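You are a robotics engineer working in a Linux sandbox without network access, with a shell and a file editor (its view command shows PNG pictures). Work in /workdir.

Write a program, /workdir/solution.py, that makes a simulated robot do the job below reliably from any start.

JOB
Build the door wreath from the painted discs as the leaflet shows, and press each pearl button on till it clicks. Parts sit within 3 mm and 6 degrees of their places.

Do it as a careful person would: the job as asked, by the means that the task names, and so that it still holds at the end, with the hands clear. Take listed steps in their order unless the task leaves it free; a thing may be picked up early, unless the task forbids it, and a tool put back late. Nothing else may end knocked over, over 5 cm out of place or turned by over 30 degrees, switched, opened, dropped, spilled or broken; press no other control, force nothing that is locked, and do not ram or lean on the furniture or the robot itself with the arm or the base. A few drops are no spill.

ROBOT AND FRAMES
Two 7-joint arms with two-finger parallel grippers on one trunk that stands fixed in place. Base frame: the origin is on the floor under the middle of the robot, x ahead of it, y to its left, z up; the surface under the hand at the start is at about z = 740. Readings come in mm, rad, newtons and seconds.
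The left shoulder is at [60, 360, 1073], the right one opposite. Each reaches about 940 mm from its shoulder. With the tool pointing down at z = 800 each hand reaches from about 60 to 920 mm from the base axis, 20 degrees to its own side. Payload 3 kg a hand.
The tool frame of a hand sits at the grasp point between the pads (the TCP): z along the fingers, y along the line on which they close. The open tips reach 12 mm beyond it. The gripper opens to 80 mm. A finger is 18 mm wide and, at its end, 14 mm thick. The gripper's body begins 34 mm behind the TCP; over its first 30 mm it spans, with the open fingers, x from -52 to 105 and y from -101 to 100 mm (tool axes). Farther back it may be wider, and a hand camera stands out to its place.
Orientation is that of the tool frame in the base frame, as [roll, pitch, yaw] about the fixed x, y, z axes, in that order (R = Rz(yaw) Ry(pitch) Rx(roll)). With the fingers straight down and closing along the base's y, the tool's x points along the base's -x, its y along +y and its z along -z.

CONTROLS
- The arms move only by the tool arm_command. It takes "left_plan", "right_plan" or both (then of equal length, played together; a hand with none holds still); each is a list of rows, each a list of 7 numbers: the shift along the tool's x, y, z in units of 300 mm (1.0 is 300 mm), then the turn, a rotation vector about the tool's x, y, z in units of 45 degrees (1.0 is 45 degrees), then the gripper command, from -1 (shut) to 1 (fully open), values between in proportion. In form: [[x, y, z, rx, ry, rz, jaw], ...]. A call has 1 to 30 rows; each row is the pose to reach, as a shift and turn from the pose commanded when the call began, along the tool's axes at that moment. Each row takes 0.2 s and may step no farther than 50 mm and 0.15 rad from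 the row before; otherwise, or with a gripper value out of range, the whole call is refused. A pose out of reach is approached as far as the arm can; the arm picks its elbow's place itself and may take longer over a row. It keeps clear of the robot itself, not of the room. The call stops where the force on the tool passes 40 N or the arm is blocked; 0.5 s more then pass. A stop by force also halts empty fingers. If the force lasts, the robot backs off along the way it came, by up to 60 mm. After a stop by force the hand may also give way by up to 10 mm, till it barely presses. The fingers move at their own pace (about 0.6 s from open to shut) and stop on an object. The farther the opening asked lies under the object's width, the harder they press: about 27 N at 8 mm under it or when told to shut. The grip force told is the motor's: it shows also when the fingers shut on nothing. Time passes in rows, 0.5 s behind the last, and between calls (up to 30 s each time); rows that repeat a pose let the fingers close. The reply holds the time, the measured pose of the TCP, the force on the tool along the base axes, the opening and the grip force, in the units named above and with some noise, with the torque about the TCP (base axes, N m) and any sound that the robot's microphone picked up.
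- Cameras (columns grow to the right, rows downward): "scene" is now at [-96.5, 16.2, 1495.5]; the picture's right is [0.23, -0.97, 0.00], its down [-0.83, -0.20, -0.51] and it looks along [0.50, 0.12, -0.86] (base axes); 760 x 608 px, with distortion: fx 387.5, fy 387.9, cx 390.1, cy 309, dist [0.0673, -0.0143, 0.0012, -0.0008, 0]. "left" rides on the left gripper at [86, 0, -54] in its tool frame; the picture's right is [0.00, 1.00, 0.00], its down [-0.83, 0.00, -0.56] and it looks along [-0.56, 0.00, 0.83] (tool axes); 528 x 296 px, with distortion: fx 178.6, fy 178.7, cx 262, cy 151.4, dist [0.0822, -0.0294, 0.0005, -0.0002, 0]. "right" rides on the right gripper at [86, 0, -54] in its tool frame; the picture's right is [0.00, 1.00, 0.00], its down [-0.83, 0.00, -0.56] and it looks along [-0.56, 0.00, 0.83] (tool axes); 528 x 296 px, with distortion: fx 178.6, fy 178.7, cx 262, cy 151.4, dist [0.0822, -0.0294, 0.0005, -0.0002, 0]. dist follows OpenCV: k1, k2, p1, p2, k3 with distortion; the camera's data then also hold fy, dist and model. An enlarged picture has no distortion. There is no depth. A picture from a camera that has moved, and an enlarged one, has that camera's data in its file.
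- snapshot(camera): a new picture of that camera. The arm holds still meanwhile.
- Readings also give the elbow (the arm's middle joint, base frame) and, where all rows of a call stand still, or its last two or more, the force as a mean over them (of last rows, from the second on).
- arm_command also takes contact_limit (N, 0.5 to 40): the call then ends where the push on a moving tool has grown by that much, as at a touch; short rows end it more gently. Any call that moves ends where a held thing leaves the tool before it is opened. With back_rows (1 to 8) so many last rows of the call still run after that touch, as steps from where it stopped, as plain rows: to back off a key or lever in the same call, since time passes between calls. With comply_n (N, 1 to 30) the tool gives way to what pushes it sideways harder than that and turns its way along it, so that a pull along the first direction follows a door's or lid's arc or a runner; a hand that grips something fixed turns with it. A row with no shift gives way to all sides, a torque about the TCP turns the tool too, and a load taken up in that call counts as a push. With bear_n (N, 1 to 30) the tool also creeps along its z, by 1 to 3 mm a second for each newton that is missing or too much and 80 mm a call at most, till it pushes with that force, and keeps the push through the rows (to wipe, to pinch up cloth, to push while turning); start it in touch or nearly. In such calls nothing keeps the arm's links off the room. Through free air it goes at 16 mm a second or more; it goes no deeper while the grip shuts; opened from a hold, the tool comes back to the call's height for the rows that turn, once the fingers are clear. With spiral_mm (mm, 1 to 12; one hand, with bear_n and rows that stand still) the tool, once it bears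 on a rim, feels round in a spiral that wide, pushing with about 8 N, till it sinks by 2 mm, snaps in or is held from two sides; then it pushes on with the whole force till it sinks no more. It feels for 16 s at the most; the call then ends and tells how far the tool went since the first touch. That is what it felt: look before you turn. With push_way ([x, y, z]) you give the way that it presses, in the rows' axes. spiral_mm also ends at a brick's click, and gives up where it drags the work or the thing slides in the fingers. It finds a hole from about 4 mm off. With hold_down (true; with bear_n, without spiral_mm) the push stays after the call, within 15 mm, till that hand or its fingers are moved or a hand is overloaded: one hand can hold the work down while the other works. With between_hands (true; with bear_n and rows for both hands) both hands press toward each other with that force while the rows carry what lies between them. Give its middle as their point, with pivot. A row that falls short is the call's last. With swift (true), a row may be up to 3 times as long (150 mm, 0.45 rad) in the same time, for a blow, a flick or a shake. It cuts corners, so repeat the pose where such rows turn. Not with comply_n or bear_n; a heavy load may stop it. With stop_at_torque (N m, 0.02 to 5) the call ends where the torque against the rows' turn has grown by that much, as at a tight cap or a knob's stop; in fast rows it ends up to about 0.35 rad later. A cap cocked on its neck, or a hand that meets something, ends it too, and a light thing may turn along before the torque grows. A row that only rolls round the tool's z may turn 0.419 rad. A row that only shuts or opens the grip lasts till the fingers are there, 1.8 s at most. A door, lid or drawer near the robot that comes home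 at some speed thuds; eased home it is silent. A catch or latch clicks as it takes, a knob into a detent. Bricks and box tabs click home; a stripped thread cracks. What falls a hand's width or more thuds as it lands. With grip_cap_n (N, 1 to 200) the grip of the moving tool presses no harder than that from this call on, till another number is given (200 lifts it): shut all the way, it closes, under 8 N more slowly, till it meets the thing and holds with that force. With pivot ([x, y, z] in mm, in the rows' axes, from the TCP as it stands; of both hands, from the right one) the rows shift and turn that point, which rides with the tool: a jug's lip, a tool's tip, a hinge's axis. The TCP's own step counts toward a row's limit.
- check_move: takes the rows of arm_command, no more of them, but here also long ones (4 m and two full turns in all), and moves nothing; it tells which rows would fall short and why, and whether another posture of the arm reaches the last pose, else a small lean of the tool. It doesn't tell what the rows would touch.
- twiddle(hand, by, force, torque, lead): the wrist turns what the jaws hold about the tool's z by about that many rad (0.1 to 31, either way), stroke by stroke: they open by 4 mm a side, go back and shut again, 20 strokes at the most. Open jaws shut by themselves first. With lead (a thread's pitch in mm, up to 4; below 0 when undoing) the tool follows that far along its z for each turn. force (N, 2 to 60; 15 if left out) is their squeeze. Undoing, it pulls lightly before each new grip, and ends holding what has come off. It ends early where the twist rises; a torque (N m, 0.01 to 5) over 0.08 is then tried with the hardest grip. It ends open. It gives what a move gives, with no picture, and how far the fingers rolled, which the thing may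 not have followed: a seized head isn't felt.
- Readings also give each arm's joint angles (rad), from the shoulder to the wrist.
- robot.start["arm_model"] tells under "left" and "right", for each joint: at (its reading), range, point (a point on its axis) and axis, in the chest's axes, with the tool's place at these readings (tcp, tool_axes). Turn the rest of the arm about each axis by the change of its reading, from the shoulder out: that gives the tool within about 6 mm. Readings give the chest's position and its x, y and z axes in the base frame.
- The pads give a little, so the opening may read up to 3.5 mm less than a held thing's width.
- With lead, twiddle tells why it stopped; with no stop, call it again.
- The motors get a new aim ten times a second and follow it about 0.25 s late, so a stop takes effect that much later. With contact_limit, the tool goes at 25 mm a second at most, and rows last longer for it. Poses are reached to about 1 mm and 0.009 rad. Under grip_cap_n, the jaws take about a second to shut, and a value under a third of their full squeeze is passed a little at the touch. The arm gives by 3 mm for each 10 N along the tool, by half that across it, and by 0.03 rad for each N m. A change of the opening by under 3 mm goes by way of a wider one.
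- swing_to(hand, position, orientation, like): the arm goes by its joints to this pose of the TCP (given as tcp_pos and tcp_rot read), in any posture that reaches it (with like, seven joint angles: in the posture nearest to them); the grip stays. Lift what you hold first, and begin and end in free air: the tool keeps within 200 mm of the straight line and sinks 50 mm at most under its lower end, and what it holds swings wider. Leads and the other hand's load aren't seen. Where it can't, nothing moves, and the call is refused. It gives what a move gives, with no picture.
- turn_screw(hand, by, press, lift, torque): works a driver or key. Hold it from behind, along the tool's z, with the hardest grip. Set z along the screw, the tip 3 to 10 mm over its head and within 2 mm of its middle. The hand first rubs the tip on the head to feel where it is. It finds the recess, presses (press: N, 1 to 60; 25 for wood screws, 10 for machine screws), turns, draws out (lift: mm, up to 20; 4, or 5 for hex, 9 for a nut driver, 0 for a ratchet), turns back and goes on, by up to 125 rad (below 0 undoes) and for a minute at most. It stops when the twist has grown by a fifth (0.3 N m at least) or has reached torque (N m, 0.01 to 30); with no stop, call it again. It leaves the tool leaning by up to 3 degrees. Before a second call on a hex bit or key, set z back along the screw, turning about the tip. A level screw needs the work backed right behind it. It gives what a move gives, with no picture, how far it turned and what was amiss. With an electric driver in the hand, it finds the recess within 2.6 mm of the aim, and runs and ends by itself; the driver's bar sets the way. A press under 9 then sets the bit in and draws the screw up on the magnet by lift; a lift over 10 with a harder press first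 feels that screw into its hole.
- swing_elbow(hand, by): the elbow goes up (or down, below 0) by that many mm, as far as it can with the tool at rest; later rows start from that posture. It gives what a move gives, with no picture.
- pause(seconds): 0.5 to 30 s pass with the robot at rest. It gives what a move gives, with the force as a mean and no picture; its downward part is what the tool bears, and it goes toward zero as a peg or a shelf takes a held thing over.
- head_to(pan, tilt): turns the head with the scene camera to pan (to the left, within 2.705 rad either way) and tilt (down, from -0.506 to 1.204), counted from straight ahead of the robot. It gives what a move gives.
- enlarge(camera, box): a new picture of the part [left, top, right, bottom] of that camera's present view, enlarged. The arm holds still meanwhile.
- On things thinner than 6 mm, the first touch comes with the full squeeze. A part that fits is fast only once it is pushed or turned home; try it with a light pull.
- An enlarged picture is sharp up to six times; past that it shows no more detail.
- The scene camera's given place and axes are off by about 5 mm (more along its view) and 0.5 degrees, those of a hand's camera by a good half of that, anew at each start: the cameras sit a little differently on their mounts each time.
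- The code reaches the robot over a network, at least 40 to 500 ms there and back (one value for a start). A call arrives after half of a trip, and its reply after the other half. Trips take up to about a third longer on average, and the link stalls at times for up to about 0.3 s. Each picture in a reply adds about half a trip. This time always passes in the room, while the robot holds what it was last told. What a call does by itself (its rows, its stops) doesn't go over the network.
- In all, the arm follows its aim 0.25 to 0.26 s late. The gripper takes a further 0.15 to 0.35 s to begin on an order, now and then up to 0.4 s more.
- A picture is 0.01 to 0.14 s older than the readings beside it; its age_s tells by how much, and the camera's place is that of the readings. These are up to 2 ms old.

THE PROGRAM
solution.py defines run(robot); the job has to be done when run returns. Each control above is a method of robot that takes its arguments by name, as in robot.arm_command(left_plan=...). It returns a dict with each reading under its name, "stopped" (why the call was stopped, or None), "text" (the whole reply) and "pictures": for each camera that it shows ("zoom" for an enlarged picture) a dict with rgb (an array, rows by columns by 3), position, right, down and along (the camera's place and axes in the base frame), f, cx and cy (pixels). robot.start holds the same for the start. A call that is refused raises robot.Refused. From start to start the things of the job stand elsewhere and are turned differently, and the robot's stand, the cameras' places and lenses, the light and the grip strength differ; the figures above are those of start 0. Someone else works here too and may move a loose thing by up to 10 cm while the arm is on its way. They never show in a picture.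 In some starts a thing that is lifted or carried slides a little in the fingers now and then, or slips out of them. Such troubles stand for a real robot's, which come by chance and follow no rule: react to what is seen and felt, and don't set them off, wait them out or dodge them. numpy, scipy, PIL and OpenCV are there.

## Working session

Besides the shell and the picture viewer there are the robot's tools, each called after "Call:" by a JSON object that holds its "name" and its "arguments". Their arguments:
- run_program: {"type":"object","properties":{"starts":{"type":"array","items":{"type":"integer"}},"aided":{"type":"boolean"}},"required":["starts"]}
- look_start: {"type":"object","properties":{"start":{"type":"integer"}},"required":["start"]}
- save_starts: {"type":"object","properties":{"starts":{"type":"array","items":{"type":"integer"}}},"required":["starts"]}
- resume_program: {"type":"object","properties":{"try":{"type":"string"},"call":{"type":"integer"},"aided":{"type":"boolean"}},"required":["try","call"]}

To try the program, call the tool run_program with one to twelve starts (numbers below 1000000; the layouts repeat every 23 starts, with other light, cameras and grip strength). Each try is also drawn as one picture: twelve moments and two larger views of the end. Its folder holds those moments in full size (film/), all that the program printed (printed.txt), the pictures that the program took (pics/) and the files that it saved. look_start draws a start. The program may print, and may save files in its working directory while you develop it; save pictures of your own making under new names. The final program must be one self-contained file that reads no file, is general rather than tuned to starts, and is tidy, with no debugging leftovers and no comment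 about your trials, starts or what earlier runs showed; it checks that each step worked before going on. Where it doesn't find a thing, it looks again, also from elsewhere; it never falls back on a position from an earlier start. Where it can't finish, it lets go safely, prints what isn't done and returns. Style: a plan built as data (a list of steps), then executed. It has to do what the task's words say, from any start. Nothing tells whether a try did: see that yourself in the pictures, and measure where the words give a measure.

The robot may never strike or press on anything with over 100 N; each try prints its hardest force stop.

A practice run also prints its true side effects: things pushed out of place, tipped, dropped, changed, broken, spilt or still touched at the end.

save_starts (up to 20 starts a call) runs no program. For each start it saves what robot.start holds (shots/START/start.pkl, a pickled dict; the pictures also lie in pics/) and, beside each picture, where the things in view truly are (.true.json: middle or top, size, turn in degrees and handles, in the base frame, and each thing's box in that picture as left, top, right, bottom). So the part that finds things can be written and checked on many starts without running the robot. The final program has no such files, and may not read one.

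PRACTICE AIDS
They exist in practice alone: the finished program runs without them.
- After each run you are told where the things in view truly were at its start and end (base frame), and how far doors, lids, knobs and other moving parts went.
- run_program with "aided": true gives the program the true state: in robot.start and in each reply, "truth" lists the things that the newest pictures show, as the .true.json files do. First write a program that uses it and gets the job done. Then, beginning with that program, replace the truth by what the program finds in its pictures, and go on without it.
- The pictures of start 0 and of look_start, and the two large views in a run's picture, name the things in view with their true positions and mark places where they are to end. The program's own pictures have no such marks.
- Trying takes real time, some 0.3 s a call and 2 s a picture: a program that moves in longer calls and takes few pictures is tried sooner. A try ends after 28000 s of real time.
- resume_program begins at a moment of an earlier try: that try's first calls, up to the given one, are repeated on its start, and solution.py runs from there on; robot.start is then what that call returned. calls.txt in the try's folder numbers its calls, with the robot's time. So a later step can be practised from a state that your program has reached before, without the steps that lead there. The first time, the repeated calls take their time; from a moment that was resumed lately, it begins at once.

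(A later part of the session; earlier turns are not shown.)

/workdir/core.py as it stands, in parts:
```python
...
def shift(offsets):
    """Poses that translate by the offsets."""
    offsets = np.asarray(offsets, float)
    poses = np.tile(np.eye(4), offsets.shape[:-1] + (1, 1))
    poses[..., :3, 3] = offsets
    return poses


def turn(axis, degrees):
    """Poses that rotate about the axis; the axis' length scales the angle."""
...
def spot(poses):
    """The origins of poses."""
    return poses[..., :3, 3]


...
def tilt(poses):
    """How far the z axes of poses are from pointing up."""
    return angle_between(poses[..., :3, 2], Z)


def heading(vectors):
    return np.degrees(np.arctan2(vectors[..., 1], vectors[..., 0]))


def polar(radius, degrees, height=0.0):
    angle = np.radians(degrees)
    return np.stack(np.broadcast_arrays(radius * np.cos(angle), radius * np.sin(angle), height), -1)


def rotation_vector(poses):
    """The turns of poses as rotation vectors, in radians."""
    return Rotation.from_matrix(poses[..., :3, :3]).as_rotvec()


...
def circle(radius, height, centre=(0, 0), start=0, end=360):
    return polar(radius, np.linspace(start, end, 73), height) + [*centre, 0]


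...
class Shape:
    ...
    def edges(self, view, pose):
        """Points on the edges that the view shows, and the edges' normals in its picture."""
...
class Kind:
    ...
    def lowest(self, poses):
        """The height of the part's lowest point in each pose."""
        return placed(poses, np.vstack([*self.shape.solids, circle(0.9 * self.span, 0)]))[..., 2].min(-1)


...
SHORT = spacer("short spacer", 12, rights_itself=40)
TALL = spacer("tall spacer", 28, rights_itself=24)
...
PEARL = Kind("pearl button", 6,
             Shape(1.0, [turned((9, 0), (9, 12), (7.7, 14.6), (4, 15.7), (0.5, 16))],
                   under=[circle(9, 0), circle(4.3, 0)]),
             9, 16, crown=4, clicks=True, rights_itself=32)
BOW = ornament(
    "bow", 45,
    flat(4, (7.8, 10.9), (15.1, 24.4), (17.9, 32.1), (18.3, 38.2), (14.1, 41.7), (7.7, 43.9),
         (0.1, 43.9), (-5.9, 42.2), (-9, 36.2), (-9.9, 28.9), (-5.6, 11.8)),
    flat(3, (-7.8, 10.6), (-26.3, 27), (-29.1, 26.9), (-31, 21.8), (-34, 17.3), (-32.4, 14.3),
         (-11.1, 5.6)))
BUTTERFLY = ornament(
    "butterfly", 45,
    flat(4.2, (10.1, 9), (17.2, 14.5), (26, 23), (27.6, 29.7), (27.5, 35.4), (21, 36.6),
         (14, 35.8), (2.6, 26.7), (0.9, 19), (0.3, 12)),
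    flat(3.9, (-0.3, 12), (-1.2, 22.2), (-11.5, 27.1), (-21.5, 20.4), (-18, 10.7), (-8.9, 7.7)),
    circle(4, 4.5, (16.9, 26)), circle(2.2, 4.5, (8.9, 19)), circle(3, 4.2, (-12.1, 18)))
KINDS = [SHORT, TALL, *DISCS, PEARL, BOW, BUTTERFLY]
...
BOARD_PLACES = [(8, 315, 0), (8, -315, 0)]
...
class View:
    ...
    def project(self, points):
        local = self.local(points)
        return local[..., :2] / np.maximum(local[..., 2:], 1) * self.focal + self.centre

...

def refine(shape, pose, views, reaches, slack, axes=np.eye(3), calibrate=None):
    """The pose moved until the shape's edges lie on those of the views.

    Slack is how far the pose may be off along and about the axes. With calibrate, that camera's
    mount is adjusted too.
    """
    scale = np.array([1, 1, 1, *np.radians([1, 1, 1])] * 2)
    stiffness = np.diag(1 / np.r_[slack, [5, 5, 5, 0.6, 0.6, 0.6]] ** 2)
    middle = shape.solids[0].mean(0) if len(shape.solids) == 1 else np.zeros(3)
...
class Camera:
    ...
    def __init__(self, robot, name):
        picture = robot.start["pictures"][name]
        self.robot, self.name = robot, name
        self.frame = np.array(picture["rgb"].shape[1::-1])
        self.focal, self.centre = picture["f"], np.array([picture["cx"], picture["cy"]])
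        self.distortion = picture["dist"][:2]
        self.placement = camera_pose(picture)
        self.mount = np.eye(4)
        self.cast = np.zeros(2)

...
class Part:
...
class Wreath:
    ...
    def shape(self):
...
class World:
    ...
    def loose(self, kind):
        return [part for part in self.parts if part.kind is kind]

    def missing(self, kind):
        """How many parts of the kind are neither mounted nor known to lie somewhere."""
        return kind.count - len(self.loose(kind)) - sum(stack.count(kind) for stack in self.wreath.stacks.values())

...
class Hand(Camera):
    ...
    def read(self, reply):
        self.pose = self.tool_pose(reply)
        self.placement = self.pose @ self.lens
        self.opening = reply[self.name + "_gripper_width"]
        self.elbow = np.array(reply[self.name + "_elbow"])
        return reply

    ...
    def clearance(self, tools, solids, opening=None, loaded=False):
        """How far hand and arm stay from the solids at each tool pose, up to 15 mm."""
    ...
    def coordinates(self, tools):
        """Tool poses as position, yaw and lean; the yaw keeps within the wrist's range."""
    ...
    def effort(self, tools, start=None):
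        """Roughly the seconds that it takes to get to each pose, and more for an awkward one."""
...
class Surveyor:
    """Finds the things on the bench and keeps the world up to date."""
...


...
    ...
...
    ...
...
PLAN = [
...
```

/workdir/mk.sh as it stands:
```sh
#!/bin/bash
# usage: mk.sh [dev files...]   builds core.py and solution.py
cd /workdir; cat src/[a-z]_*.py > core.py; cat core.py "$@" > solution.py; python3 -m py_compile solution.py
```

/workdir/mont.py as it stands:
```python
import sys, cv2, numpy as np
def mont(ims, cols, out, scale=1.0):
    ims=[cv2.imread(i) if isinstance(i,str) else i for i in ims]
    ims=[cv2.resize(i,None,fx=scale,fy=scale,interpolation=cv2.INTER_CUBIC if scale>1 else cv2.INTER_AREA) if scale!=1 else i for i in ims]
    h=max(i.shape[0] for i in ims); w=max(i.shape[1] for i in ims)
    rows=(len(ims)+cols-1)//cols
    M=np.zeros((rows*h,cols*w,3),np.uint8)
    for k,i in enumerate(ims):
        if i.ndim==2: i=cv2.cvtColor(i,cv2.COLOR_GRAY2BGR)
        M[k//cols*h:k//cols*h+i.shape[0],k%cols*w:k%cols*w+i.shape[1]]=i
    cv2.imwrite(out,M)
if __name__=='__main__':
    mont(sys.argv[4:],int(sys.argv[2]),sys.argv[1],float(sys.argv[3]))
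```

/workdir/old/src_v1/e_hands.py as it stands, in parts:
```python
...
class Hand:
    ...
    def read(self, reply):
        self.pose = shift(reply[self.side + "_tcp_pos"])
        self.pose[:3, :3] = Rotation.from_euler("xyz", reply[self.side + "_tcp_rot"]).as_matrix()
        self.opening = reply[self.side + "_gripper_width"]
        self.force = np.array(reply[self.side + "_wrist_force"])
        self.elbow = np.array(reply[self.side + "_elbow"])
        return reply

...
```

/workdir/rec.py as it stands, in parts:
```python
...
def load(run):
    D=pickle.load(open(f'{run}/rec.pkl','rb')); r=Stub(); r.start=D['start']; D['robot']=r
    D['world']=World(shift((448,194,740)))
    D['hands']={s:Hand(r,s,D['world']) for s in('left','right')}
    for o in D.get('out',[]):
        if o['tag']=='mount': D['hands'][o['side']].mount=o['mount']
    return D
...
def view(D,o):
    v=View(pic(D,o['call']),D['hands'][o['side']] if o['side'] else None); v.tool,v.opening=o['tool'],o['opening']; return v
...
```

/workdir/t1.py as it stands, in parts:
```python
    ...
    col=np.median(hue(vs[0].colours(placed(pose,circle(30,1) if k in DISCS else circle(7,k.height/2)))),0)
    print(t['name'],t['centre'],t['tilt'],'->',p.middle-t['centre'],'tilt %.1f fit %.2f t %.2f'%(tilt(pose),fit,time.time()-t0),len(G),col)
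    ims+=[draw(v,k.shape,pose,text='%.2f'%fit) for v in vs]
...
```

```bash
        if kind.reversible and tilt(pose) > 90:
            pose = pose @ shift(Z * kind.height) @ turn(X, 180)
        level = min(levels, key=lambda level: abs(level - pose[2, 3]))
        if kind.extent * np.radians(tilt(pose)) < 1.8 and abs(level - pose[2, 3]) < 2.5:
            middle = Part(kind, pose).middle
            pose = shift((*middle[:2], level)) @ turn(Z, heading(pose[:3, 0]))
            pose = refine(kind.shape, pose, views, (2.5, 1.5, 1, 0.7), ON_TABLE)
        return Part(kind, pose, fit)

    def measure(self, hand, part):
        """Look at a part from close by, until two looks agree on how it lies."""
        kind, views, eyes = part.kind, [], []
        for _ in range(4):
            view = hand.look(part.middle, 2.2 * kind.extent + 35, unlike=eyes, but=part)
            eyes.append(view.eye)
            found = self.examine(kind, views[-1:] + [view], part.middle, 14, but=part)
            if found.fit > POOR_FIT:
                as_before = max(tilt(found.pose), tilt(part.pose)) < 1 and norm(found.middle - part.middle) < 3
                part.pose, part.fit = found.pose, found.fit
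                if found.fit > GOOD_FIT and (views or as_before):
                    return
                views.append(view)
            elif views:
                views.clear()
            elif len(eyes) > 1:
                break
        self.world.parts.remove(part)
        self.mirages.append(part.middle)
        raise Setback(f"the {kind.name} is not where it was seen")

    @staticmethod
    def confirm(hand, part):
        """Check, from just over a part, that it is still there, and trim its place."""
        view = hand.photograph(part.middle, 2.2 * part.kind.extent + 20)
        slack = (FREE, FREE, FIXED, FIXED, FIXED, FREE if part.kind.keyed else FIXED)
        pose, fit = locate(part.kind.shape, [view], [part.pose], 4, 1, slack)
        if fit < POOR_FIT:
            raise Setback(f"the {part.kind.name} has moved")
        part.pose = pose

    @staticmethod
    def check_grip(hand):
        """See how the held part really sits between the fingers."""
        part, kind = hand.held, hand.held.kind
        view = hand.photograph(placed(hand.pose, part.middle[None])[0], 1.3 * kind.extent + 30)
        swings = shift(part.middle) @ turn(Y, np.array([0, -10, 10, -20, 20, -35, 35])) @ shift(-part.middle)
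        slack = (1.0, 1.0, 0.3, 0.5, FREE if kind.keyed else 0.5, 5)
        pose, fit = locate(kind.shape, [view], hand.pose @ swings @ part.pose, 8, 1, slack, hand.pose[:3, [0, 2, 1]])
        if fit < POOR_FIT:
            raise Setback(f"the {kind.name} sits badly in the fingers")
        found = Part(kind, inv(hand.pose) @ pose)
        turned_by = np.degrees(norm(rotation_vector(inv(part.pose) @ found.pose)))
        if kind.span or norm(found.middle - part.middle) > 1.5 or turned_by > 6:
            part.pose = found.pose

    def check_peg(self, hand, peg):
        """Measure the peg with the camera of the hand that is about to use it."""
        wreath = self.world.wreath
        view = hand.photograph((wreath.tip(peg) + spot(wreath.seat(peg))) / 2, 60)
        slack = (FREE, FREE, FIXED, FIXED, FIXED, FIXED)
        pose, fit = locate(wreath.peg_shape(peg), [view], [wreath.pose], 5, 0.7, slack)
        if fit < POOR_FIT:
            raise Setback("the peg is not where it was seen")
        wreath.pose = pose

    def check_seat(self, hand, kind, peg):
        """Whether a part of the kind sits on the peg's seat; from elsewhere too, if in doubt."""
        seat, eyes = self.world.wreath.seat(peg), []
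        span = 2.2 * kind.extent + 35
        view = hand.photograph(spot(seat), span)
        for _ in range(3):
            slack = (0.5, 0.5, FREE, 1, 1, FREE if kind.keyed else FIXED)
            pose, fit = locate(kind.shape, [view], shift(np.outer((0, 2, 4, 7, 11), Z)) @ seat, 1, 1, slack)
            turned_by = np.degrees(norm(rotation_vector(inv(seat) @ pose)))
            if fit > POOR_FIT and norm(spot(pose) - spot(seat)) < 2.5 and turned_by < 5:
                return True
            eyes.append(view.eye)
            view = hand.look(spot(seat) + Z * kind.height, span, unlike=eyes)
        return False

    def track_wreath(self, hand):
        """Follow small shifts and turns of the wreath, in a wide picture from where the hand is."""
        wreath = self.world.wreath
        view = hand.photograph(spot(wreath.pose), 400)
        wreath.pose = refine(wreath.shape(), wreath.pose, [view], (4, 3, 2, 1.5, 1), (2, 2, FIXED, FIXED, FIXED, 1))


EOF
cat > src/h_planning.py <<'EOF'
# --------------------------------------------------------------------------------- planning

PAD_HALF, PAD_DEPTHS = 7.5, (-8, 11)  # the part of a pad that can be relied on
LEAST_GAP = 1.2
YAWS = turn(Z, np.arange(0, 360, 15))


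@dataclass(eq=False)
class Grip:
    """A way for a hand to take a part."""
    hand: Hand
    hold: np.ndarray  # the part's pose in the tool frame
    width: float
    play: float  # between each open finger and the part
    cost: float
    direct: bool = False  # the part can go on its peg without being put down first


def standoff(tools, length):
    """Tool poses drawn back from a grip, as steeply as the pads let the part pass."""
    across = tools[..., :3, 1]
    return shift(unit(Z - across * across[..., 2:]) * length) @ tools


def grip_poses(part):
    """Tool poses that would hold the part, with the widths and how poor each hold is."""
    kind, axis = part.kind, part.pose[:3, 2]
    across = unit(np.cross(Z, axis)) if 1 < tilt(part.pose) < 179 else Y
    closings = [(turn(axis, spin)[:3, :3] @ across, 2 * kind.radius) for spin in range(0, 360, 15)]
    closings += [(side * axis, kind.height) for side in (1, -1) if not kind.span]
    line = np.outer(np.arange(kind.deck + 0.5, kind.height - kind.crown), Z)
    offsets = np.array(list(product((0, -4, 4), [0], (0, 4, 6.5, 8, 10, 12))), float)
    frames, widths = [], []
    for closing, width in closings:
        if abs(closing[2]) < 0.55:
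            fingers = unit(closing * closing[2] - Z)
            frame = shift(placed(part.pose, line).mean(0) if width != kind.height else part.middle)
            frame[:3, :3] = np.column_stack([np.cross(closing, fingers), closing, fingers])
            frames.append(frame)
            widths.append(width)
    within = (turn(Y, np.arange(-35, 57, 7))[:, None] @ shift(-offsets)).reshape(-1, 4, 4)
    tools = (np.array(frames)[:, None] @ within).reshape(-1, 4, 4)
    widths = np.repeat(widths, len(within))
    x, _, z = placed(inv(tools) @ part.pose, line).T
    touching = (abs(x) < PAD_HALF) & (z > PAD_DEPTHS[0]) & (z < PAD_DEPTHS[1])
    length = touching.sum(0)
    poorness = np.maximum(10 - length, 0) * 0.6 + abs((x * touching).sum(0)) / np.maximum(length, 1) * 0.4
    poorness += 6 * abs(tools[:, 2, 1]) + angle_between(tools[:, :3, 2], -Z) / 15
    return tools[length >= 5], widths[length >= 5], poorness[length >= 5]


def the_right_way_up(kind, hold):
    """The hold, with a reversible part's top toward the hand."""
    return hold @ shift(Z * kind.height) @ turn(X, 180) if kind.reversible and hold[2, 2] > 0 else hold


class Planner:
    """Chooses grips, and the tool poses at which a held part is mounted or put down."""

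    def __init__(self, world, hands):
        self.world, self.hands = world, hands

    def grips(self, hand, part):
        """The grips that are within reach and clear of everything, best first."""
        world = self.world
        tools, widths, costs = grip_poses(part)
        usable = hand.reaches(tools) & hand.reaches(standoff(tools, 45))
        under, around = world.floors() + part.prisms()[1:], world.obstacles(part)
        grips = []
        for width in set(widths[usable]):
            chosen = np.flatnonzero(usable & (widths == width))
            chosen = chosen[hand.clearance(tools[chosen], under, width + 5) > LEAST_GAP]
            room = hand.clearance(tools[chosen], around, width + 5)
            chosen, room = chosen[room > LEAST_GAP], room[room > LEAST_GAP]
            wide = hand.clearance(tools[chosen], under + around, width + 11) > LEAST_GAP
            total = costs[chosen] + hand.effort(tools[chosen]) / 2 + np.maximum(7 - room, 0) * 0.7 + 2 * ~wide
            grips += [Grip(hand, inv(tool) @ part.pose, width, 5.5 if roomy else 2.5, cost)
                      for tool, roomy, cost in zip(tools[chosen], wide, total)]
        return sorted(grips, key=lambda grip: grip.cost)

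    def choose(self, part, peg, hands, mount=True):
        """The best grip for getting the part onto the peg, or nearer to that; None if there is none."""
        kind, options = part.kind, []
        for hand in hands:
            distinct = {}
            for grip in self.grips(hand, part):
                hold = grip.hold[:3] if kind.keyed else grip.hold[:3, 2:]
                distinct.setdefault(tuple(np.round(hold, 1).ravel() + 0.0), grip)
            for rank, grip in enumerate(distinct.values()):
                held = Part(kind, the_right_way_up(kind, grip.hold))
                costs = self.mountings(hand, held, peg, part.pose @ inv(grip.hold))[1] if mount and rank < 40 else []
                grip.direct = len(costs) > 0
                grip.cost += costs[0] if grip.direct else 40 + min(self.landings(hand, held, grip.width)[1], default=np.inf)
                options.append(grip)
                if grip.direct and rank >= 12:
                    break
        return min((grip for grip in options if np.isfinite(grip.cost)), key=lambda grip: grip.cost, default=None)

    def lookout(self, tools, kind, peg):
        """From tool poses at a seat, those from which the camera sees the peg past the held part."""
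        level = self.world.wreath.level(peg)
        back = -unit(tools[..., :3, 0] * [1, 1, 0]) * (kind.span + 12)
        return shift(back + Z * (max(peg.top + 20, 84 if kind.span else 0) - level)) @ tools

    def mountings(self, hand, held, peg, start=None):
        """The tool poses that seat the held part on the peg, best first, and their costs."""
        kind, solids = held.kind, self.world.obstacles()
        tools = self.world.wreath.seat(peg) @ (YAWS[:1] if kind.keyed else YAWS) @ inv(held.pose)
        lean = angle_between(tools[0, :3, 2], -Z)
        if lean > 40:
            return tools[:0], []
        lookouts = self.lookout(tools, kind, peg)
        reached = hand.reaches(tools) & hand.reaches(lookouts)
        tools, lookouts = tools[reached], lookouts[reached]
        wreath, opening = self.world.wreath.prisms(), 2 * kind.radius + 11
        others = self.world.floors() + solids[:-len(wreath)]
        room = np.minimum(hand.clearance(tools, solids, opening) + 4, hand.clearance(lookouts, solids, opening) - 4)
        costs = hand.effort(tools, start) / 2 + lean / 8 + np.maximum(10 - room, 0) / 3
        order = [k for k in np.argsort(costs) if room[k] > 4.5]
        return tools[order], costs[order]

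    @staticmethod
    def landings(hand, held, width):
        """Tool poses that rest the held part on a floor at the origin, best first, and their costs.

        Best is a part that ends upright; next best is one that lies on its side.
        """
        kind = held.kind
        tools = fingers_down(0, np.arange(-42, 64, 3))
        tools = shift(-placed(tools, held.middle[None])[:, 0] * [1, 1, 0]
                      - np.outer(kind.lowest(tools @ held.pose), Z)) @ tools
        leans = tilt(tools @ held.pose)
        costs = np.where(leans < kind.rights_itself - 6, 16 * leans / kind.rights_itself,
                         np.where(abs(leans - 90) < 25, 30 + abs(leans - 90) / 4, np.inf))
        costs += angle_between(tools[:, :3, 2], -Z) / 40
        clear = lowest_point(tools, width + 11) > LEAST_GAP - 0.7
        order = [k for k in np.argsort(costs) if clear[k] and np.isfinite(costs[k])]
        return tools[order], costs[order]

    def handy(self, hand, points):
        """Which points the hand reaches in a plain posture."""
        tools = shift(points + 20 * Z)[:, None] @ np.concatenate([YAWS[::3] @ fingers_down(0, pitch) for pitch in (0, 14)])
        return (hand.posture(tools)[3] > 0.3).any(1)

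    def free_places(self, kind, peg, near):
        """Roomy places on the floors, from where a hand can get to the peg, and their costs."""
        world = self.world
        points = placed(world.table, grid(np.arange(-140, 300, 15), np.arange(-540, 541, 15)))
        room = np.min([prism_gaps(solid, points)[0] for solid in world.obstacles()], axis=0)
        room = np.minimum(room, norm((points - spot(world.wreath.pose))[:, :2], axis=1) - 170)
        for board in world.floors()[1:]:
            beside = prism_gaps(board, points)[0]
            room = np.minimum(room, abs(beside))
            points[beside < 0, 2] += BOARD_TOP
        room -= kind.extent
        points, room = points[room > 6], room[room > 6]
        useful = np.zeros(len(points), bool)
        for hand in self.hands:
            if self.handy(hand, world.wreath.tip(peg)[None])[0]:
                useful |= self.handy(hand, points)
        costs = np.maximum(35 - room, 0) / 3 + norm(points - near, axis=1) / 150 + 25 * ~useful
        return points, costs + 4 * ~world.on_table(points, 130)

    def put_downs(self, hand, peg):
        """Tool poses at which the held part can be put down, best first."""
        held, world = hand.held, self.world
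        landings, landing_costs = self.landings(hand, held, hand.opening)
        places, place_costs = self.free_places(held.kind, peg, spot(hand.pose))
        landings = (YAWS[:, None] @ landings).reshape(-1, 4, 4)
        costs = place_costs[:, None] + np.tile(landing_costs, len(YAWS))
        for batch in np.array_split(np.argsort(costs, axis=None)[:60000], 20):
            place, landing = np.unravel_index(batch, costs.shape)
            tools = shift(places[place]) @ landings[landing]
            clear = hand.reaches(tools) & hand.reaches(shift(Z * 70) @ tools)
            clear[clear] = hand.clearance(tools[clear], world.obstacles(), hand.opening + 11) > 6
            clear[clear] = hand.clearance(tools[clear], world.floors(), hand.opening + 11) > LEAST_GAP - 0.8
            if clear.any():
                return tools[clear][np.argsort(costs.flat[batch][clear] + hand.effort(tools[clear]) / 2)]
        return landings[:0]


EOF
cat > src/i_builder.py <<'EOF'
# --------------------------------------------------------------------------------- building


@dataclass(frozen=True)
class Step:
    """Put a part of the kind on the peg, as the leaflet's picture of that number shows."""
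    picture: int
    kind: Kind
    peg: Peg

    def __str__(self):
        return f"picture {self.picture}, {self.kind.name} at {self.peg.bearing} degrees from the hanger"


PLAN = [
    *[Step(2, SHORT, peg) for peg in SHORT_PEGS],
    Step(3, RED, RED_PEG), Step(3, PINK, PINK_PEG), Step(3, VIOLET, VIOLET_PEG),
    *[Step(4, TALL, peg) for peg in TALL_PEGS],
    Step(5, WHITE, WHITE_PEG), Step(5, BLUE, BLUE_PEG), Step(5, YELLOW, YELLOW_PEG),
    *[Step(6, PEARL, peg) for peg in SHORT_PEGS + TALL_PEGS],
    Step(7, BUTTERFLY, BUTTERFLY_POST), Step(7, BOW, BOW_POST),
]
ATTEMPTS = 12


class Builder:
    """Carries out steps: takes a part, turns it upright if need be, and mounts it."""

    def __init__(self, robot):
        self.robot, self.world = robot, World()
        self.surveyor = Surveyor(robot, self.world)
        self.hands = self.surveyor.hands
        self.planner = Planner(self.world, self.hands)
        self.unsure = True  # the bench has to be surveyed before the next move

    def carry_out(self, step):
        """Whether the step got done."""
        for _ in range(ATTEMPTS):
            try:
                self.empty_hands(step.peg)
                if self.unsure or not self.world.loose(step.kind):
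                    self.surveyor.survey()
                    self.unsure = False
                if self.advance(step):
                    return True
            except (Setback, self.robot.Refused) as setback:
                print(f"{step}: {setback}")
                self.unsure = True
        return False

    def advance(self, step):
        """Move one part; whether that completed the step."""
        ring = spot(self.world.wreath.pose)
        parts = sorted(self.world.loose(step.kind), key=lambda part: norm(part.middle - ring) + 5 * tilt(part.pose))
        if not parts:
            raise Setback(f"no {step.kind.name} is to be seen")
        moves = [(other, False) for other in self.in_the_way(parts[0], step.peg)]
        moves += [(part, True) for part in parts] + [(other, False) for other in self.neighbours(parts)]
        for part, mount in moves:
            grip = self.planner.choose(part, step.peg, self.hands, mount)
            if grip is None:
                continue
            hand = self.surveyor.use(grip.hand)
            self.surveyor.measure(hand, part)
            grip = self.planner.choose(part, step.peg, [hand], mount)
            if grip is None:
                return False
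            self.pick(part, grip)
            if grip.direct and self.mount(hand, step.peg):
                return True
            self.put_down(hand, step.peg)
            return False
        raise Setback(f"no {step.kind.name} can be gripped")

    def in_the_way(self, part, peg):
        """The loose parts that lie on this one, or that it would cover on the peg."""
        span, seat = part.kind.span, spot(self.world.wreath.seat(peg))
        for other in self.world.parts:
            lies_on = (norm((other.middle - part.middle)[:2]) < span + other.kind.span - 15 * other.kind.keyed
                       and other.kind.lowest(other.pose) > part.kind.lowest(part.pose) + 0.5)
            covered = norm((other.middle - seat)[:2]) < span + other.kind.extent + (12 if span else 25)
            if other is not part and (lies_on or covered):
                yield other

    def neighbours(self, parts):
        """The other loose parts that may keep the fingers from these."""
        return [other for other in self.world.parts if other not in parts
                and any(distance(other.prisms(), part.middle[None], 50)[0] < 35 for part in parts)]

    def pick(self, part, grip):
        hand, kind = grip.hand, part.kind
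        hand.jaw = grip.width + 2 * grip.play
        hand.travel([standoff(part.pose @ inv(grip.hold), 45)])
        self.surveyor.confirm(hand, part)
        tool = part.pose @ inv(grip.hold)
        hand.settle(standoff(tool, kind.height + 6 if tilt(part.pose) < 10 else 28))
        if hand.touch(tool, 6)[0] > 2:
            hand.mishaps.append(tool)
            raise Setback(f"something keeps the fingers from the {kind.name}")
        hand.set_jaw(0)
        if not -4 < hand.opening - grip.width < 1:
            hand.mishaps.append(tool)
            raise Setback(f"the fingers did not close well on the {kind.name}")
        taken = Part(kind, inv(hand.pose) @ part.pose)
        hand.held = Part(kind, the_right_way_up(kind, shift(-Y * taken.middle[1]) @ taken.pose))
        self.world.parts.remove(part)
        hand.rise(14, step=4)
        hand.rise(30)

    def mount(self, hand, peg):
        """Put the held part on the peg; False if it cannot go on as it is held."""
        kind, wreath = hand.held.kind, self.world.wreath
        for _ in range(3):
            tools, _ = self.planner.mountings(hand, hand.held, peg)
            if not len(tools):
                return False
            hand.travel(self.planner.lookout(tools, kind, peg))
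            self.surveyor.check_peg(hand, peg)
            self.surveyor.check_grip(hand)
            tools, _ = self.planner.mountings(hand, hand.held, peg)
            turns = np.degrees(norm(rotation_vector(inv(hand.pose) @ tools), axis=1)) if len(tools) else [180]
            if min(turns) > 25:
                continue
            tool = tools[np.argmin(turns)]
            if self.slide_on(hand, tool, peg):
                hand.release()
                if not self.surveyor.check_seat(hand, kind, peg):
                    raise Setback(f"the {kind.name} is not on its seat")
                wreath.stacks[peg].append(kind)
                return True
            hand.mishaps.append(tool)
            hand.rise(20)
        raise Setback(f"the {kind.name} does not go on")

    def slide_on(self, hand, tool, peg):
        """Lower the held part over the peg toward its seated tool pose; whether it went on."""
        depth = peg.top - self.world.wreath.level(peg)
        hand.glide(shift(Z * (hand.pose[2, 3] - tool[2, 3])) @ tool)
        hand.settle(shift(Z * (depth + 3)) @ tool)
        if hand.held.kind.clicks:
            return any("snap" in hand.touch(shift(-Z * beyond) @ tool, newtons)[1]["text"]
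                       for beyond, newtons in ((1, 4), (5, 15)))
        return any(hand.touch(shift(-Z) @ tool, newtons)[0] < 3.5 for newtons in (4, 6))

    def put_down(self, hand, peg):
        """Stand the held part on a free place, as upright as the grip allows."""
        held = hand.held
        for _ in range(4):
            tools = self.planner.put_downs(hand, peg)[:20]
            hand.travel(shift(Z * 25) @ tools)
            tool = tools[np.argmin([norm(shift(Z * 25) @ tool - hand.pose) for tool in tools])]
            if hand.touch(shift(-Z * 4) @ tool, 3)[0] < 12:
                pose = hand.pose @ held.pose
                if tilt(pose) < held.kind.rights_itself:
                    pose = shift((*spot(pose)[:2], held.kind.lowest(tool @ held.pose))) @ turn(Z, heading(pose[:3, 0]))
                self.world.parts.append(Part(held.kind, pose))
                return hand.release()
            hand.mishaps.append(tool)
        raise Setback(f"no free place for the {held.kind.name}")

    def empty_hands(self, peg):
        """After a setback, put down what a hand still holds."""
        for hand in self.hands:
            if hand.held:
                hand.set_jaw(0)
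            if hand.held and hand.opening > 8:
                self.put_down(hand, peg)
            elif hand.jaw == 0:
                hand.release()

    def finish(self):
        """Leave the hands empty and clear of the bench."""
        for _ in range(3):
            try:
                if self.world.leaflet is not None:
                    self.empty_hands(PEGS[0])
                    self.surveyor.use(None)
                return
            except (Setback, self.robot.Refused) as setback:
                print(f"clearing the hands: {setback}")


def run(robot):
    builder = Builder(robot)
    steps = list(PLAN)
    while steps and builder.carry_out(steps[0]):
        print(f"done: {steps.pop(0)}")
    builder.finish()
    for step in steps:
        print(f"NOT DONE: {step}")
EOF
python3 - <<'EOF'
def sub(path, old, new):
    s=open(path).read(); assert old in s, (path, old); open(path,'w').write(s.replace(old,new,1))
p='/workdir/src/e_hands.py'
sub(p,'''class Hand(Camera):''','''def hand_balls(opening):
    """Balls (x, y, z, radius) in the tool frame that together cover the gripper."""
    finger = FINGER_BALLS + [0, opening / 2, 0, 0]
    return np.vstack([finger, finger * [1, -1, 1, 1], BODY_BALLS])


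def lowest_point(tools, opening):
    balls = hand_balls(opening)
    return (placed(tools, balls[:, :3])[..., 2] - balls[:, 3]).min(-1)


class Hand(Camera):''')
sub(p,'''        finger = FINGER_BALLS + [0, (self.opening if opening is None else opening) / 2, 0, 0]
        balls = [finger, finger * [1, -1, 1, 1], BODY_BALLS]
''','''        balls = [hand_balls(self.opening if opening is None else opening)]
''')
sub(p,'''        tools = fingers_down(yaws, pitches)
''','''        tools = fingers_down(yaws, pitches)
''')
p='/workdir/src/d_world.py'
sub(p,'low, high = points.min(0), points.max(0)','low, high = points.min(0, initial=np.inf), points.max(0, initial=-np.inf)')
p='/workdir/src/h_planning.py'
sub(p,'''        wreath, opening = self.world.wreath.prisms(), 2 * kind.radius + 11
        others = self.world.floors() + solids[:-len(wreath)]
''','''        opening = 2 * kind.radius + 11
''')
sub(p,'kind, solids = held.kind, self.world.obstacles()','kind, solids = held.kind, self.world.solids()')
EOF
./mk.sh; wc -l core.py; python3 -c "import pyflakes" ; which flake8 ruff pylint
```

```text
1695 core.pyTraceback (most recent call last):
  File "<string>", line 1, in <module>
    import pyflakes
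ModuleNotFoundError: No module named 'pyflakes'
which: no flake8 in (/usr/local/sbin:/usr/local/bin:/usr/sbin:/usr/bin:/sbin:/bin)
which: no ruff in (/usr/local/sbin:/usr/local/bin:/usr/sbin:/usr/bin:/sbin:/bin)
which: no pylint in (/usr/local/sbin:/usr/local/bin:/usr/sbin:/usr/bin:/sbin:/bin)
```

```bash
cd /workdir; cat > ed.py <<'EOF'
import glob
def sub(key, old, new):
    path=glob.glob(f'/workdir/src/{key}_*.py')[0] if len(key)==1 else key
    s=open(path).read(); assert s.count(old)==1, (path, s.count(old), old); open(path,'w').write(s.replace(old,new))
def between(key, a, b, new):
    path=glob.glob(f'/workdir/src/{key}_*.py')[0] if len(key)==1 else key
    s=open(path).read(); assert s.count(a)==1,(s.count(a),a); i=s.index(a); j=s.index(b,i) if b else len(s); open(path,'w').write(s[:i]+new+s[j:])
EOF
python3 - <<'EOF'
from ed import *
sub('h','''        room = np.minimum(hand.clearance(tools, solids, opening) + 4, hand.clearance(lookouts, solids, opening) - 4)
        costs = hand.effort(tools, start) / 2 + lean / 8 + np.maximum(10 - room, 0) / 3
        order = [k for k in np.argsort(costs) if room[k] > 4.5]
''','''        seated, raised, looking = hand.clearance(np.stack([tools, shift(Z * 7) @ tools, lookouts]), solids, opening)
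        costs = hand.effort(tools, start) / 2 + lean / 8 + np.maximum(8 - raised, 0) + np.maximum(1.2 - seated, 0) * 3
        order = [k for k in np.argsort(costs) if seated[k] > 0.3 and raised[k] > 3 and looking[k] > 8]
''')
sub('h','''        tools, lookouts = tools[reached], lookouts[reached]
''','''        if not reached.any():
            return tools[:0], []
        tools, lookouts = tools[reached], lookouts[reached]
''')
sub('h','mount and rank < 40','mount and rank < 200')
sub('h','''            wide = hand.clearance(''','''            if not len(chosen):
                continue
            wide = hand.clearance(''')
EOF
cat > dev_run.py <<'EOF'

# ======================================================================== development only
import pickle, time, traceback, sys, os, builtins
np.set_printoptions(precision=1, suppress=True, linewidth=220)
TRUTH = {}; SPY = [None]; OVER = []; LINES = []
def log(*a):
    line = '[%d %.0fs] ' % (SPY[0].n, SPY[0].clock) + ' '.join(str(x) for x in a); LINES.append(line)
def print(*a):
    log('>>>', *a)
    if not str(a[0]).startswith('done'): builtins.print(LINES[-1])
class Spy:
    def __init__(s, robot):
        s.robot = robot; s.start = robot.start; s.Refused = robot.Refused; s.n = 0; s.clock = 0; s.log = []; s.pics = 0; s.things = []; s.note(robot.start)
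    def note(s, r):
        t = r.get('truth'); t = t['things'] if isinstance(t, dict) else t
        if t: s.things = t
    def __getattr__(s, name):
        f = getattr(s.robot, name)
        def call(**k):
            try: r = f(**k)
            except s.Refused as e:
                s.log.append((name, k, str(e))); log('REFUSED', name, e); raise
            s.n += 1; s.clock = r.get('clock', s.clock); s.note(r); s.pics += len(r.get('pictures', {}))
            c = dict(r); c['pictures'] = {n: {**p, 'rgb': cv2.imencode('.png', p['rgb'])[1]} for n, p in r.get('pictures', {}).items()}
            s.log.append((name, k, c))
            if r.get('stopped') and 'as much as was asked' not in r['stopped']: log('STOPPED', r['stopped'])
            if 'heard' in r.get('text', ''): log('HEARD', r['text'][r['text'].index('heard'):][:60].split('\n')[0])
            return r
        return call
def near_truth(p):
    if not SPY[0].things: return ''
    t = min(SPY[0].things, key=lambda t: norm(t['centre'] - p)); d = p - t['centre']
    return 'TRUE %s err %s tilt %s' % (t['name'], d, t['tilt']) if norm(d) < 30 else 'true?'
def overlay(v, shape, pose, text):
    im = np.ascontiguousarray(v.rgb[:, :, ::-1]).astype(np.uint8)
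    for u in v.project(shape.edges(v, pose)[0]): cv2.circle(im, (int(u[0] * 16), int(u[1] * 16)), 14, (255, 0, 0), -1, cv2.LINE_AA, 4)
    cv2.putText(im, text, (4, 18), 0, .6, (0, 0, 255), 2)
    OVER.append((SPY[0].n, text, cv2.imencode('.jpg', im)[1]))
_locate = locate; LAST = [None]
def locate(shape, views, guesses, *a, **k):
    pose, fit = _locate(shape, views, guesses, *a, **k); f = sys._getframe(1); who = f.f_code.co_name
    kind = [k for k in KINDS if k.shape is shape]; nm = kind[0].name if kind else ''
    if who == 'examine':
        who = f.f_back.f_code.co_name; m = Part(kind[0], pose).middle
        log('  ', who, nm, views[-1].source.name, len(views), m, 'tilt %.0f fit %.2f' % (tilt(pose), fit), near_truth(m))
    elif who == 'check_grip':
        h = f.f_locals['hand']; a, b = h.held, Part(kind[0], inv(h.pose) @ pose)
        log('  ', who, nm, 'was', a.middle, 'moved', b.middle - a.middle, 'turned', np.degrees(rotation_vector(b.pose @ inv(a.pose))), 'fit %.2f' % fit, 'w', h.opening)
    elif who in ('check_peg', 'confirm', 'check_seat'):
        log('  ', who, nm, 'moved', spot(pose) - spot(guesses[0]), 'turn %.1f' % np.degrees(norm(rotation_vector(inv(guesses[0]) @ pose))), 'fit %.2f' % fit)
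    else: log('  ', who, nm, spot(pose), 'yaw %.1f fit %.2f' % (heading(pose[:3, 0]), fit))
    for v in views[-2:] if who == 'measure' else views[-1:]: overlay(v, shape, pose, '%d %s %s %.2f' % (SPY[0].n, who, nm, fit))
    return pose, fit
def trace(cls, name, before=None, after=None):
    f = getattr(cls, name)
    def g(*a, **k):
        if before: log(name, before(*a, **k))
        t = time.process_time(); r = f(*a, **k)
        if after: log('  ', name, after(r, *a, **k), '(%.1f cpu)' % (time.process_time() - t))
        return r
    setattr(cls, name, g)
trace(Hand, 'touch', after=lambda r, h, goal, n: 'left %.1f off %s limit %s force %s' % (r[0], spot(h.pose) - spot(goal), n, r[1][h.name + '_wrist_force']))
trace(Hand, 'calibrate', after=lambda r, h, p: '%s %s %s %s' % (h.name, spot(h.mount), np.degrees(rotation_vector(h.mount)), near_truth(p.middle)))
trace(Surveyor, 'survey', before=lambda s: '', after=lambda r, s: 'missing %s' % [(k.name, s.world.missing(k)) for k in KINDS if s.world.missing(k)])
trace(Planner, 'choose', after=lambda g, s, part, *a, **k: '%s at %s tilt %.0f: ' % (part.kind.name, part.middle, tilt(part.pose)) + ('None' if g is None else '%s direct %s cost %.1f width %s play %s tool %s' % (g.hand.name, g.direct, g.cost, g.width, g.play, g.hand.coordinates(part.pose @ inv(g.hold)))))
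trace(Builder, 'pick', after=lambda r, s, part, g: 'width %s held %s lean %.0f' % (g.hand.opening, g.hand.held.middle, 180 - tilt(g.hand.held.pose)))
trace(Builder, 'put_down', before=lambda s, h, p: h.name, after=lambda r, s, h, p: '%s tool %s' % (s.world.parts[-1].middle, h.coordinates(h.pose)))
trace(Builder, 'slide_on', before=lambda s, h, tool, p: '%s %s' % (h.name, h.coordinates(tool)))
_hue = Surveyor.petal_hue
def petal_hue(part, view):
    r = _hue(part, view); line = '   hue %.2f %.2f cast %.2f %.2f %s' % (*r, *view.source.cast, near_truth(part.middle))
    if not LINES[-1].endswith(line): log(line)
    return r
Surveyor.petal_hue = staticmethod(petal_hue)
_run = run
def run(robot):
    robot = SPY[0] = Spy(robot); t = time.time(); c = time.process_time()
    try: _run(robot)
    except Exception: print(traceback.format_exc()[-1200:])
    builtins.print('END calls %d pics %d robot %.0fs real %.0fs cpu %.0fs done %d' % (robot.n, robot.pics, robot.clock, time.time() - t, time.process_time() - c, sum('>>> done' in l for l in LINES)))
    open('log.txt', 'w').write('\n'.join(LINES) + '\n')
    if not os.environ.get('REPLAY'): pickle.dump(dict(start=robot.start, log=robot.log), open('rec.pkl', 'wb'))
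    pickle.dump(OVER, open('over.pkl', 'wb'))
EOF
cat > ov.py <<'EOF'
# ov.py RUN pattern [first last] [cols scale] : montage of overlays
import sys, pickle, re, glob, cv2
from mont import mont
run=sys.argv[1]; run=glob.glob(f'runs/{int(run):03d}_*')[0] if run.isdigit() else run
O=pickle.load(open(run+'/over.pkl','rb')); a=[float(x) for x in sys.argv[3:]]+[0,1e9,4,.8][len(sys.argv)-3:]
ims=[cv2.imdecode(i,1) for n,t,i in O if re.search(sys.argv[2],t) and a[0]<=n<=a[1]]
ims=[cv2.resize(i,None,fx=296/i.shape[0],fy=296/i.shape[0],interpolation=cv2.INTER_AREA) if i.shape[0]>296 and a[3]<=1 else i for i in ims]
print(len(ims)); mont(ims[:36],int(a[2]),'v/a.png',a[3])
EOF
cat > t6.py <<'EOF'
# offline planning smoke test on start 0
import pickle, time, json
from core import *
np.set_printoptions(precision=1,suppress=True,linewidth=200)
class R: start=pickle.load(open('shots/0/start.pkl','rb'))
B=Builder(R); w=B.world; w.table=shift((448,190,740)); w.leaflet=w.table@shift(X*191); w.boards=[w.table@shift(p) for p in BOARD_PLACES]; w.wreath.pose=shift((448,194,740)); w.doubt=3
def add(k,c,lean=0,b=0):
    p=shift(c)@turn(polar(1,b+90),lean)@shift(-Z*k.height/2); p=shift(Z*((749.2 if c[2] else 740)-k.lowest(p)))@p; w.parts.append(Part(k,p))
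for k,c in [(SHORT,(606,346,0)),(VIOLET,(353,570,1)),(TALL,(336,-337,0)),(YELLOW,(353,-190,1)),(SHORT,(309,431,1)),(PINK,(456,440,1)),(TALL,(456,-193,1)),(BLUE,(456,-60,1)),(RED,(559,570,1)),(WHITE,(559,-190,1)),(BOW,(566,440,1)),(BUTTERFLY,(577,-60,1)),(PEARL,(573,709,0)),(PEARL,(304,-58,1)),(PEARL,(270,306,0))]: add(k,c)
add(TALL,(349,25,0),90,90); add(SHORT,(428,725,0),90,0); add(PEARL,(350,715,0),180,0); add(PEARL,(275,20,0),90,30); add(PEARL,(395,-335,0),90,100)
for st in PLAN:
    part=w.loose(st.kind)[0]; t=time.time()
    for i in range(4):
        t=time.time(); g=B.planner.choose(part,st.peg,B.hands)
        if g is None: print(st,'NONE'); break
        h=g.hand; h.pose=part.pose@inv(g.hold); h.opening=g.width-1.5
        print(st.kind.name,part.middle,'tilt %.0f'%tilt(part.pose),h.name,g.direct,'%.1f'%g.cost,g.width,g.play,h.coordinates(h.pose),'%.1fs'%(time.time()-t))
        w.parts.remove(part); h.held=Part(part.kind,the_right_way_up(part.kind,g.hold))
        if g.direct: break
        t=time.time(); T=B.planner.put_downs(h,st.peg); p=T[0]@h.held.pose; print('   put',h.coordinates(T[0]),'tilt %.0f'%tilt(p),len(T),'%.1fs'%(time.time()-t))
        lv=part.kind.lowest(p); lean=0 if tilt(p)<part.kind.rights_itself else 90
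        add(part.kind,(*spot(p)[:2],lv>745),lean,heading(p[:3,2])); part=w.parts[-1]
    h.held=None; w.wreath.stacks[st.peg].append(st.kind)
EOF
./mk.sh dev_run.py; python3 t6.py
```

```text
short spacer [606. 346. 746.] tilt 0 left True 10.7 21.8 2.5 [607.3 345.3 756.7 -30.   -7.  -12.1] 0.4s
short spacer [309.  431.  755.2] tilt 0 right True 8.4 21.8 5.5 [307.8 428.9 764.9  60.   12.1  -7. ] 0.5s
short spacer [428.  725.  750.9] tilt 90 left False 71.6 12.0 5.5 [428.  725.  754.9  90.   -0.   -0. ] 0.1s
   put [668.  655.  754.9  60.    0.   -0. ] tilt 90 2629 0.3s
short spacer [662.8 658.  750.9] tilt 90 left False 52.0 21.8 5.5 [656.5 661.7 758.8 -30.  -10.5 -18.2] 0.3s
   put [670.9 650.  757.7 -60.   46.8  27. ] tilt 15 450 0.2s
short spacer [668.8 653.7 746. ] tilt 0 left True 2.4 21.8 5.5 [668.8 653.7 754.  -30.    0.   -0. ] 0.4s
red disc [559.  570.  756.2] tilt 0 left True 2.7 26.8 5.5 [559.  570.  764.9 -30.    0.   -0. ] 0.5s
pink disc [456.  440.  756.2] tilt 0 left True 1.8 26.8 5.5 [456.  440.  764.9  -0.    0.   -0. ] 0.6s
violet disc [353.  570.  756.2] tilt 0 left True 2.6 26.8 5.5 [353.  570.  764.9  -0.    0.   -0. ] 0.5s
tall spacer [ 336. -337.  754.] tilt 0 left True 3.8 21.8 5.5 [ 336. -337.  766.    0.    0.   -0.] 1.1s
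tall spacer [ 456.  -193.   763.2] tilt 0 left True 1.9 21.8 5.5 [ 456.  -193.   775.2    0.     0.    -0. ] 2.3s
tall spacer [349.   25.  750.9] tilt 90 right False 52.2 21.8 5.5 [349.   17.  760.7  90.   21.   -0. ] 0.5s
   put [ 693.8 -192.7  765.   120.   -52.   -30. ] tilt 9 454 0.2s
tall spacer [ 696.9 -198.1  754. ] tilt 0 right True 2.0 21.8 5.5 [ 696.9 -198.1  760.5  105.     0.    -0. ] 1.3s
white disc [ 559.  -190.   756.2] tilt 0 right True 1.9 26.8 5.5 [ 559.  -190.   764.9   90.     0.    -0. ] 1.0s
blue disc [456.  -60.  756.2] tilt 0 left True 1.9 26.8 5.5 [456.  -60.  764.9   0.    0.   -0. ] 1.2s
yellow disc [ 353.  -190.   756.2] tilt 0 left True 2.0 26.8 5.5 [ 353.  -190.   764.9    0.     0.    -0. ] 1.0s
pearl button [573. 709. 748.] tilt 0 left True 6.6 18 5.5 [572.  712.9 754.  105.    0.   -0. ] 0.3s
pearl button [304.  -58.  757.2] tilt 0 right True 2.9 18 5.5 [304.  -58.  763.2  45.    0.   -0. ] 1.0s
pearl button [270. 306. 748.] tilt 0 right True 2.2 18 5.5 [270. 306. 754.  -0.   0.  -0.] 0.7s
pearl button [350. 715. 748.] tilt 180 left False 77.6 18 5.5 [350.  711.2 757.1  90.   28.   -0. ] 0.3s
   put [393.9 557.1 764.2 120.  -44.2 -25.5] tilt 101 985 0.2s
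pearl button [394.1 556.8 758.2] tilt 90 left False 54.1 18 5.5 [397.6 550.7 766.1 -60.   42.4  24.5] 0.3s
   put [394.6 555.9 766.5 -60.  -28.6 -16.5] tilt 8 1070 0.2s
pearl button [397.4 551.  757.2] tilt 0 left True 2.8 18 5.5 [397.4 551.  763.2 -60.    0.   -0. ] 0.5s
pearl button [275.  20. 749.] tilt 90 left False 71.6 16 5.5 [275.  20. 759. -60.   0.  -0.] 0.2s
   put [398.  -50.  768.2 -60.   -0.   -0. ] tilt 90 2635 0.4s
pearl button [391.1 -54.  758.2] tilt 90 left False 52.0 18 5.5 [ 396.5  -50.9  765.2 -150.   -14.    24.2] 0.7s
   put [ 392.6  -51.5  766.2 -165.    13.2  -49.3] tilt 11 860 0.2s
pearl button [396.5 -50.4 757.2] tilt 0 left True 1.9 18 5.5 [ 396.5  -50.4  763.2 -150.     0.    -0. ] 1.0s
pearl button [ 395. -335.  749.] tilt 90 left False 52.9 18 5.5 [ 394.1 -329.8  756.9  -80.   -20.7   -3.6] 0.4s
   put [ 394.9 -175.4  766.4 -120.    46.8  -27. ] tilt 15 503 0.2s
pearl button [ 397.  -171.8  757.2] tilt 0 left True 1.9 18 5.5 [ 397.  -171.8  763.2  -90.     0.    -0. ] 0.9s
butterfly [577.  -60.  758.1] tilt 0 left True 1.6 20.9 5.5 [577.  -60.  767.7 -45.    0.   -0. ] 0.8s
bow [566.  440.  758.1] tilt 0 left True 10.5 20.9 5.5 [567.2 439.7 769.6 -15.    1.8   6.8] 0.4s
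```

Call:
{"name": "run_program", "arguments": {"starts": [0], "aided": true}}

```text
start 0: the program ran to its end; ended at 47 s after 46 calls; force stops 0; side effects: none; picture: runs/009_start0/film.png
truly, at the start (base frame, mm): wreath ring middle [448.0, 190.0, 772.0], turned -90.0 degrees; short spacer middle [606.0, 346.0, 746.0], turned -2.0 degrees; violet flower disc middle [353.0, 570.0, 756.0], turned -90.0 degrees; tall spacer middle [336.0, -337.0, 754.0], turned 70.0 degrees; yellow flower disc middle [353.0, -190.0, 756.0], turned -40.0 degrees; short spacer middle [309.0, 431.0, 755.0], turned -113.0 degrees; pink flower disc middle [456.0, 440.0, 756.0], turned 10.0 degrees; tall spacer middle [456.0, -193.0, 763.0], turned -90.0 degrees; blue flower disc middle [456.0, -60.0, 756.0], turned 60.0 degrees; red flower disc middle [559.0, 570.0, 756.0], turned 110.0 degrees; tall spacer middle [349.0, 25.0, 750.0], turned 2.0 degrees; white flower disc middle [559.0, -190.0, 756.0], turned 160.0 degrees; wooden bow middle [566.0, 440.0, 758.0], turned -90.0 degrees; wooden butterfly middle [577.0, -60.0, 758.0], turned -90.0 degrees; pearl button middle [573.0, 709.0, 748.0], turned -127.0 degrees; pearl button middle [304.0, -58.0, 757.0], turned 147.0 degrees
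truly, at the end (base frame, mm): wreath ring middle [448.0, 190.0, 772.0], turned -90.0 degrees; short spacer middle [606.0, 346.0, 746.0], turned -2.0 degrees; violet flower disc middle [353.0, 570.0, 756.0], turned -90.0 degrees; tall spacer middle [336.0, -337.0, 754.0], turned 70.0 degrees; yellow flower disc middle [353.0, -190.0, 756.0], turned -40.0 degrees; short spacer middle [309.0, 431.0, 755.0], turned -113.0 degrees; pink flower disc middle [456.0, 440.0, 756.0], turned 10.0 degrees; tall spacer middle [456.0, -193.0, 763.0], turned -90.0 degrees; blue flower disc middle [456.0, -60.0, 756.0], turned 60.0 degrees; short spacer middle [428.0, 729.0, 746.0], turned -48.0 degrees; red flower disc middle [559.0, 570.0, 756.0], turned 110.0 degrees; tall spacer middle [349.0, 25.0, 750.0], turned 2.0 degrees; white flower disc middle [559.0, -190.0, 756.0], turned 160.0 degrees; wooden bow middle [566.0, 440.0, 758.0], turned -90.0 degrees; wooden butterfly middle [577.0, -60.0, 758.0], turned -90.0 degrees; pearl button middle [573.0, 709.0, 748.0], turned -127.0 degrees
icture 2, short spacer at 150 degrees from the hanger: the left hand did not arrive: None
[38 40s] >>> picture 2, short spacer at 150 degrees from the hanger: the left hand did not arrive: None
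[39 41s] >>> picture 2, short spacer at 150 degrees from the hanger: the left hand did not arrive: None
[40 41s] >>> picture 2, short spacer at 150 degrees from the hanger: the left hand did not arrive: None
[41 42s] >>> picture 2, short spacer at 150 degrees from the hanger: the left hand did not arrive: None
[42 43s] >>> picture 2, short spacer at 150 degrees from the hanger: the left hand did not arrive: None
[43 44s] >>> picture 2, short spacer at 150 degrees from the hanger: the left hand did not arrive: None
[44 45s] >>> clearing the hands: the left hand did not arrive: None
[45 46s] >>> clearing the hands: the left hand did not arrive: None
[46 46s] >>> clearing the hands: the left hand did not arrive: None
[46 46s] >>> NOT DONE: picture 2, short spacer at 150 degrees from the hanger
[46 46s] >>> NOT DONE: picture 2, short spacer at 30 degrees from the hanger
[46 46s] >>> NOT DONE: picture 2, short spacer at -90 degrees from the hanger
[46 46s] >>> NOT DONE: picture 3, red disc at 150 degrees from the hanger
[46 46s] >>> NOT DONE: picture 3, pink disc at 30 degrees from the hanger
[46 46s] >>> NOT DONE: picture 3, violet disc at -90 degrees from the hanger
[46 46s] >>> NOT DONE: picture 4, tall spacer at -150 degrees from the hanger
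[46 46s] >>> NOT DONE: picture 4, tall spacer at 90 degrees from the hanger
[46 46s] >>> NOT DONE: picture 4, tall spacer at -30 degrees from the hanger
[46 46s] >>> NOT DONE: picture 5, white disc at -150 degrees from the hanger
[46 46s] >>> NOT DONE: picture 5, blue disc at 90 degrees from the hanger
[46 46s] >>> NOT DONE: picture 5, yellow disc at -30 degrees from the hanger
[46 46s] >>> NOT DONE: picture 6, pearl button at 150 degrees from the hanger
[46 46s] >>> NOT DONE: picture 6, pearl button at 30 degrees from the hanger
[46 46s] >>> NOT DONE: picture 6, pearl button at -90 degrees from the hanger
[46 46s] >>> NOT DONE: picture 6, pearl button at -150 degrees from the hanger
[46 46s] >>> NOT DONE: picture 6, pearl button at 90 degrees from the hanger
[46 46s] >>> NOT DONE: picture 6, pearl button at -30 degrees from the hanger
[46 46s] >>> NOT DONE: picture 7, butterfly at -60 degrees from the hanger
[46 46s] >>> NOT DONE: picture 7, bow at 180 degrees from the hanger
END calls 46 pics 19 robot 46s real 44s cpu 4s done 0
```

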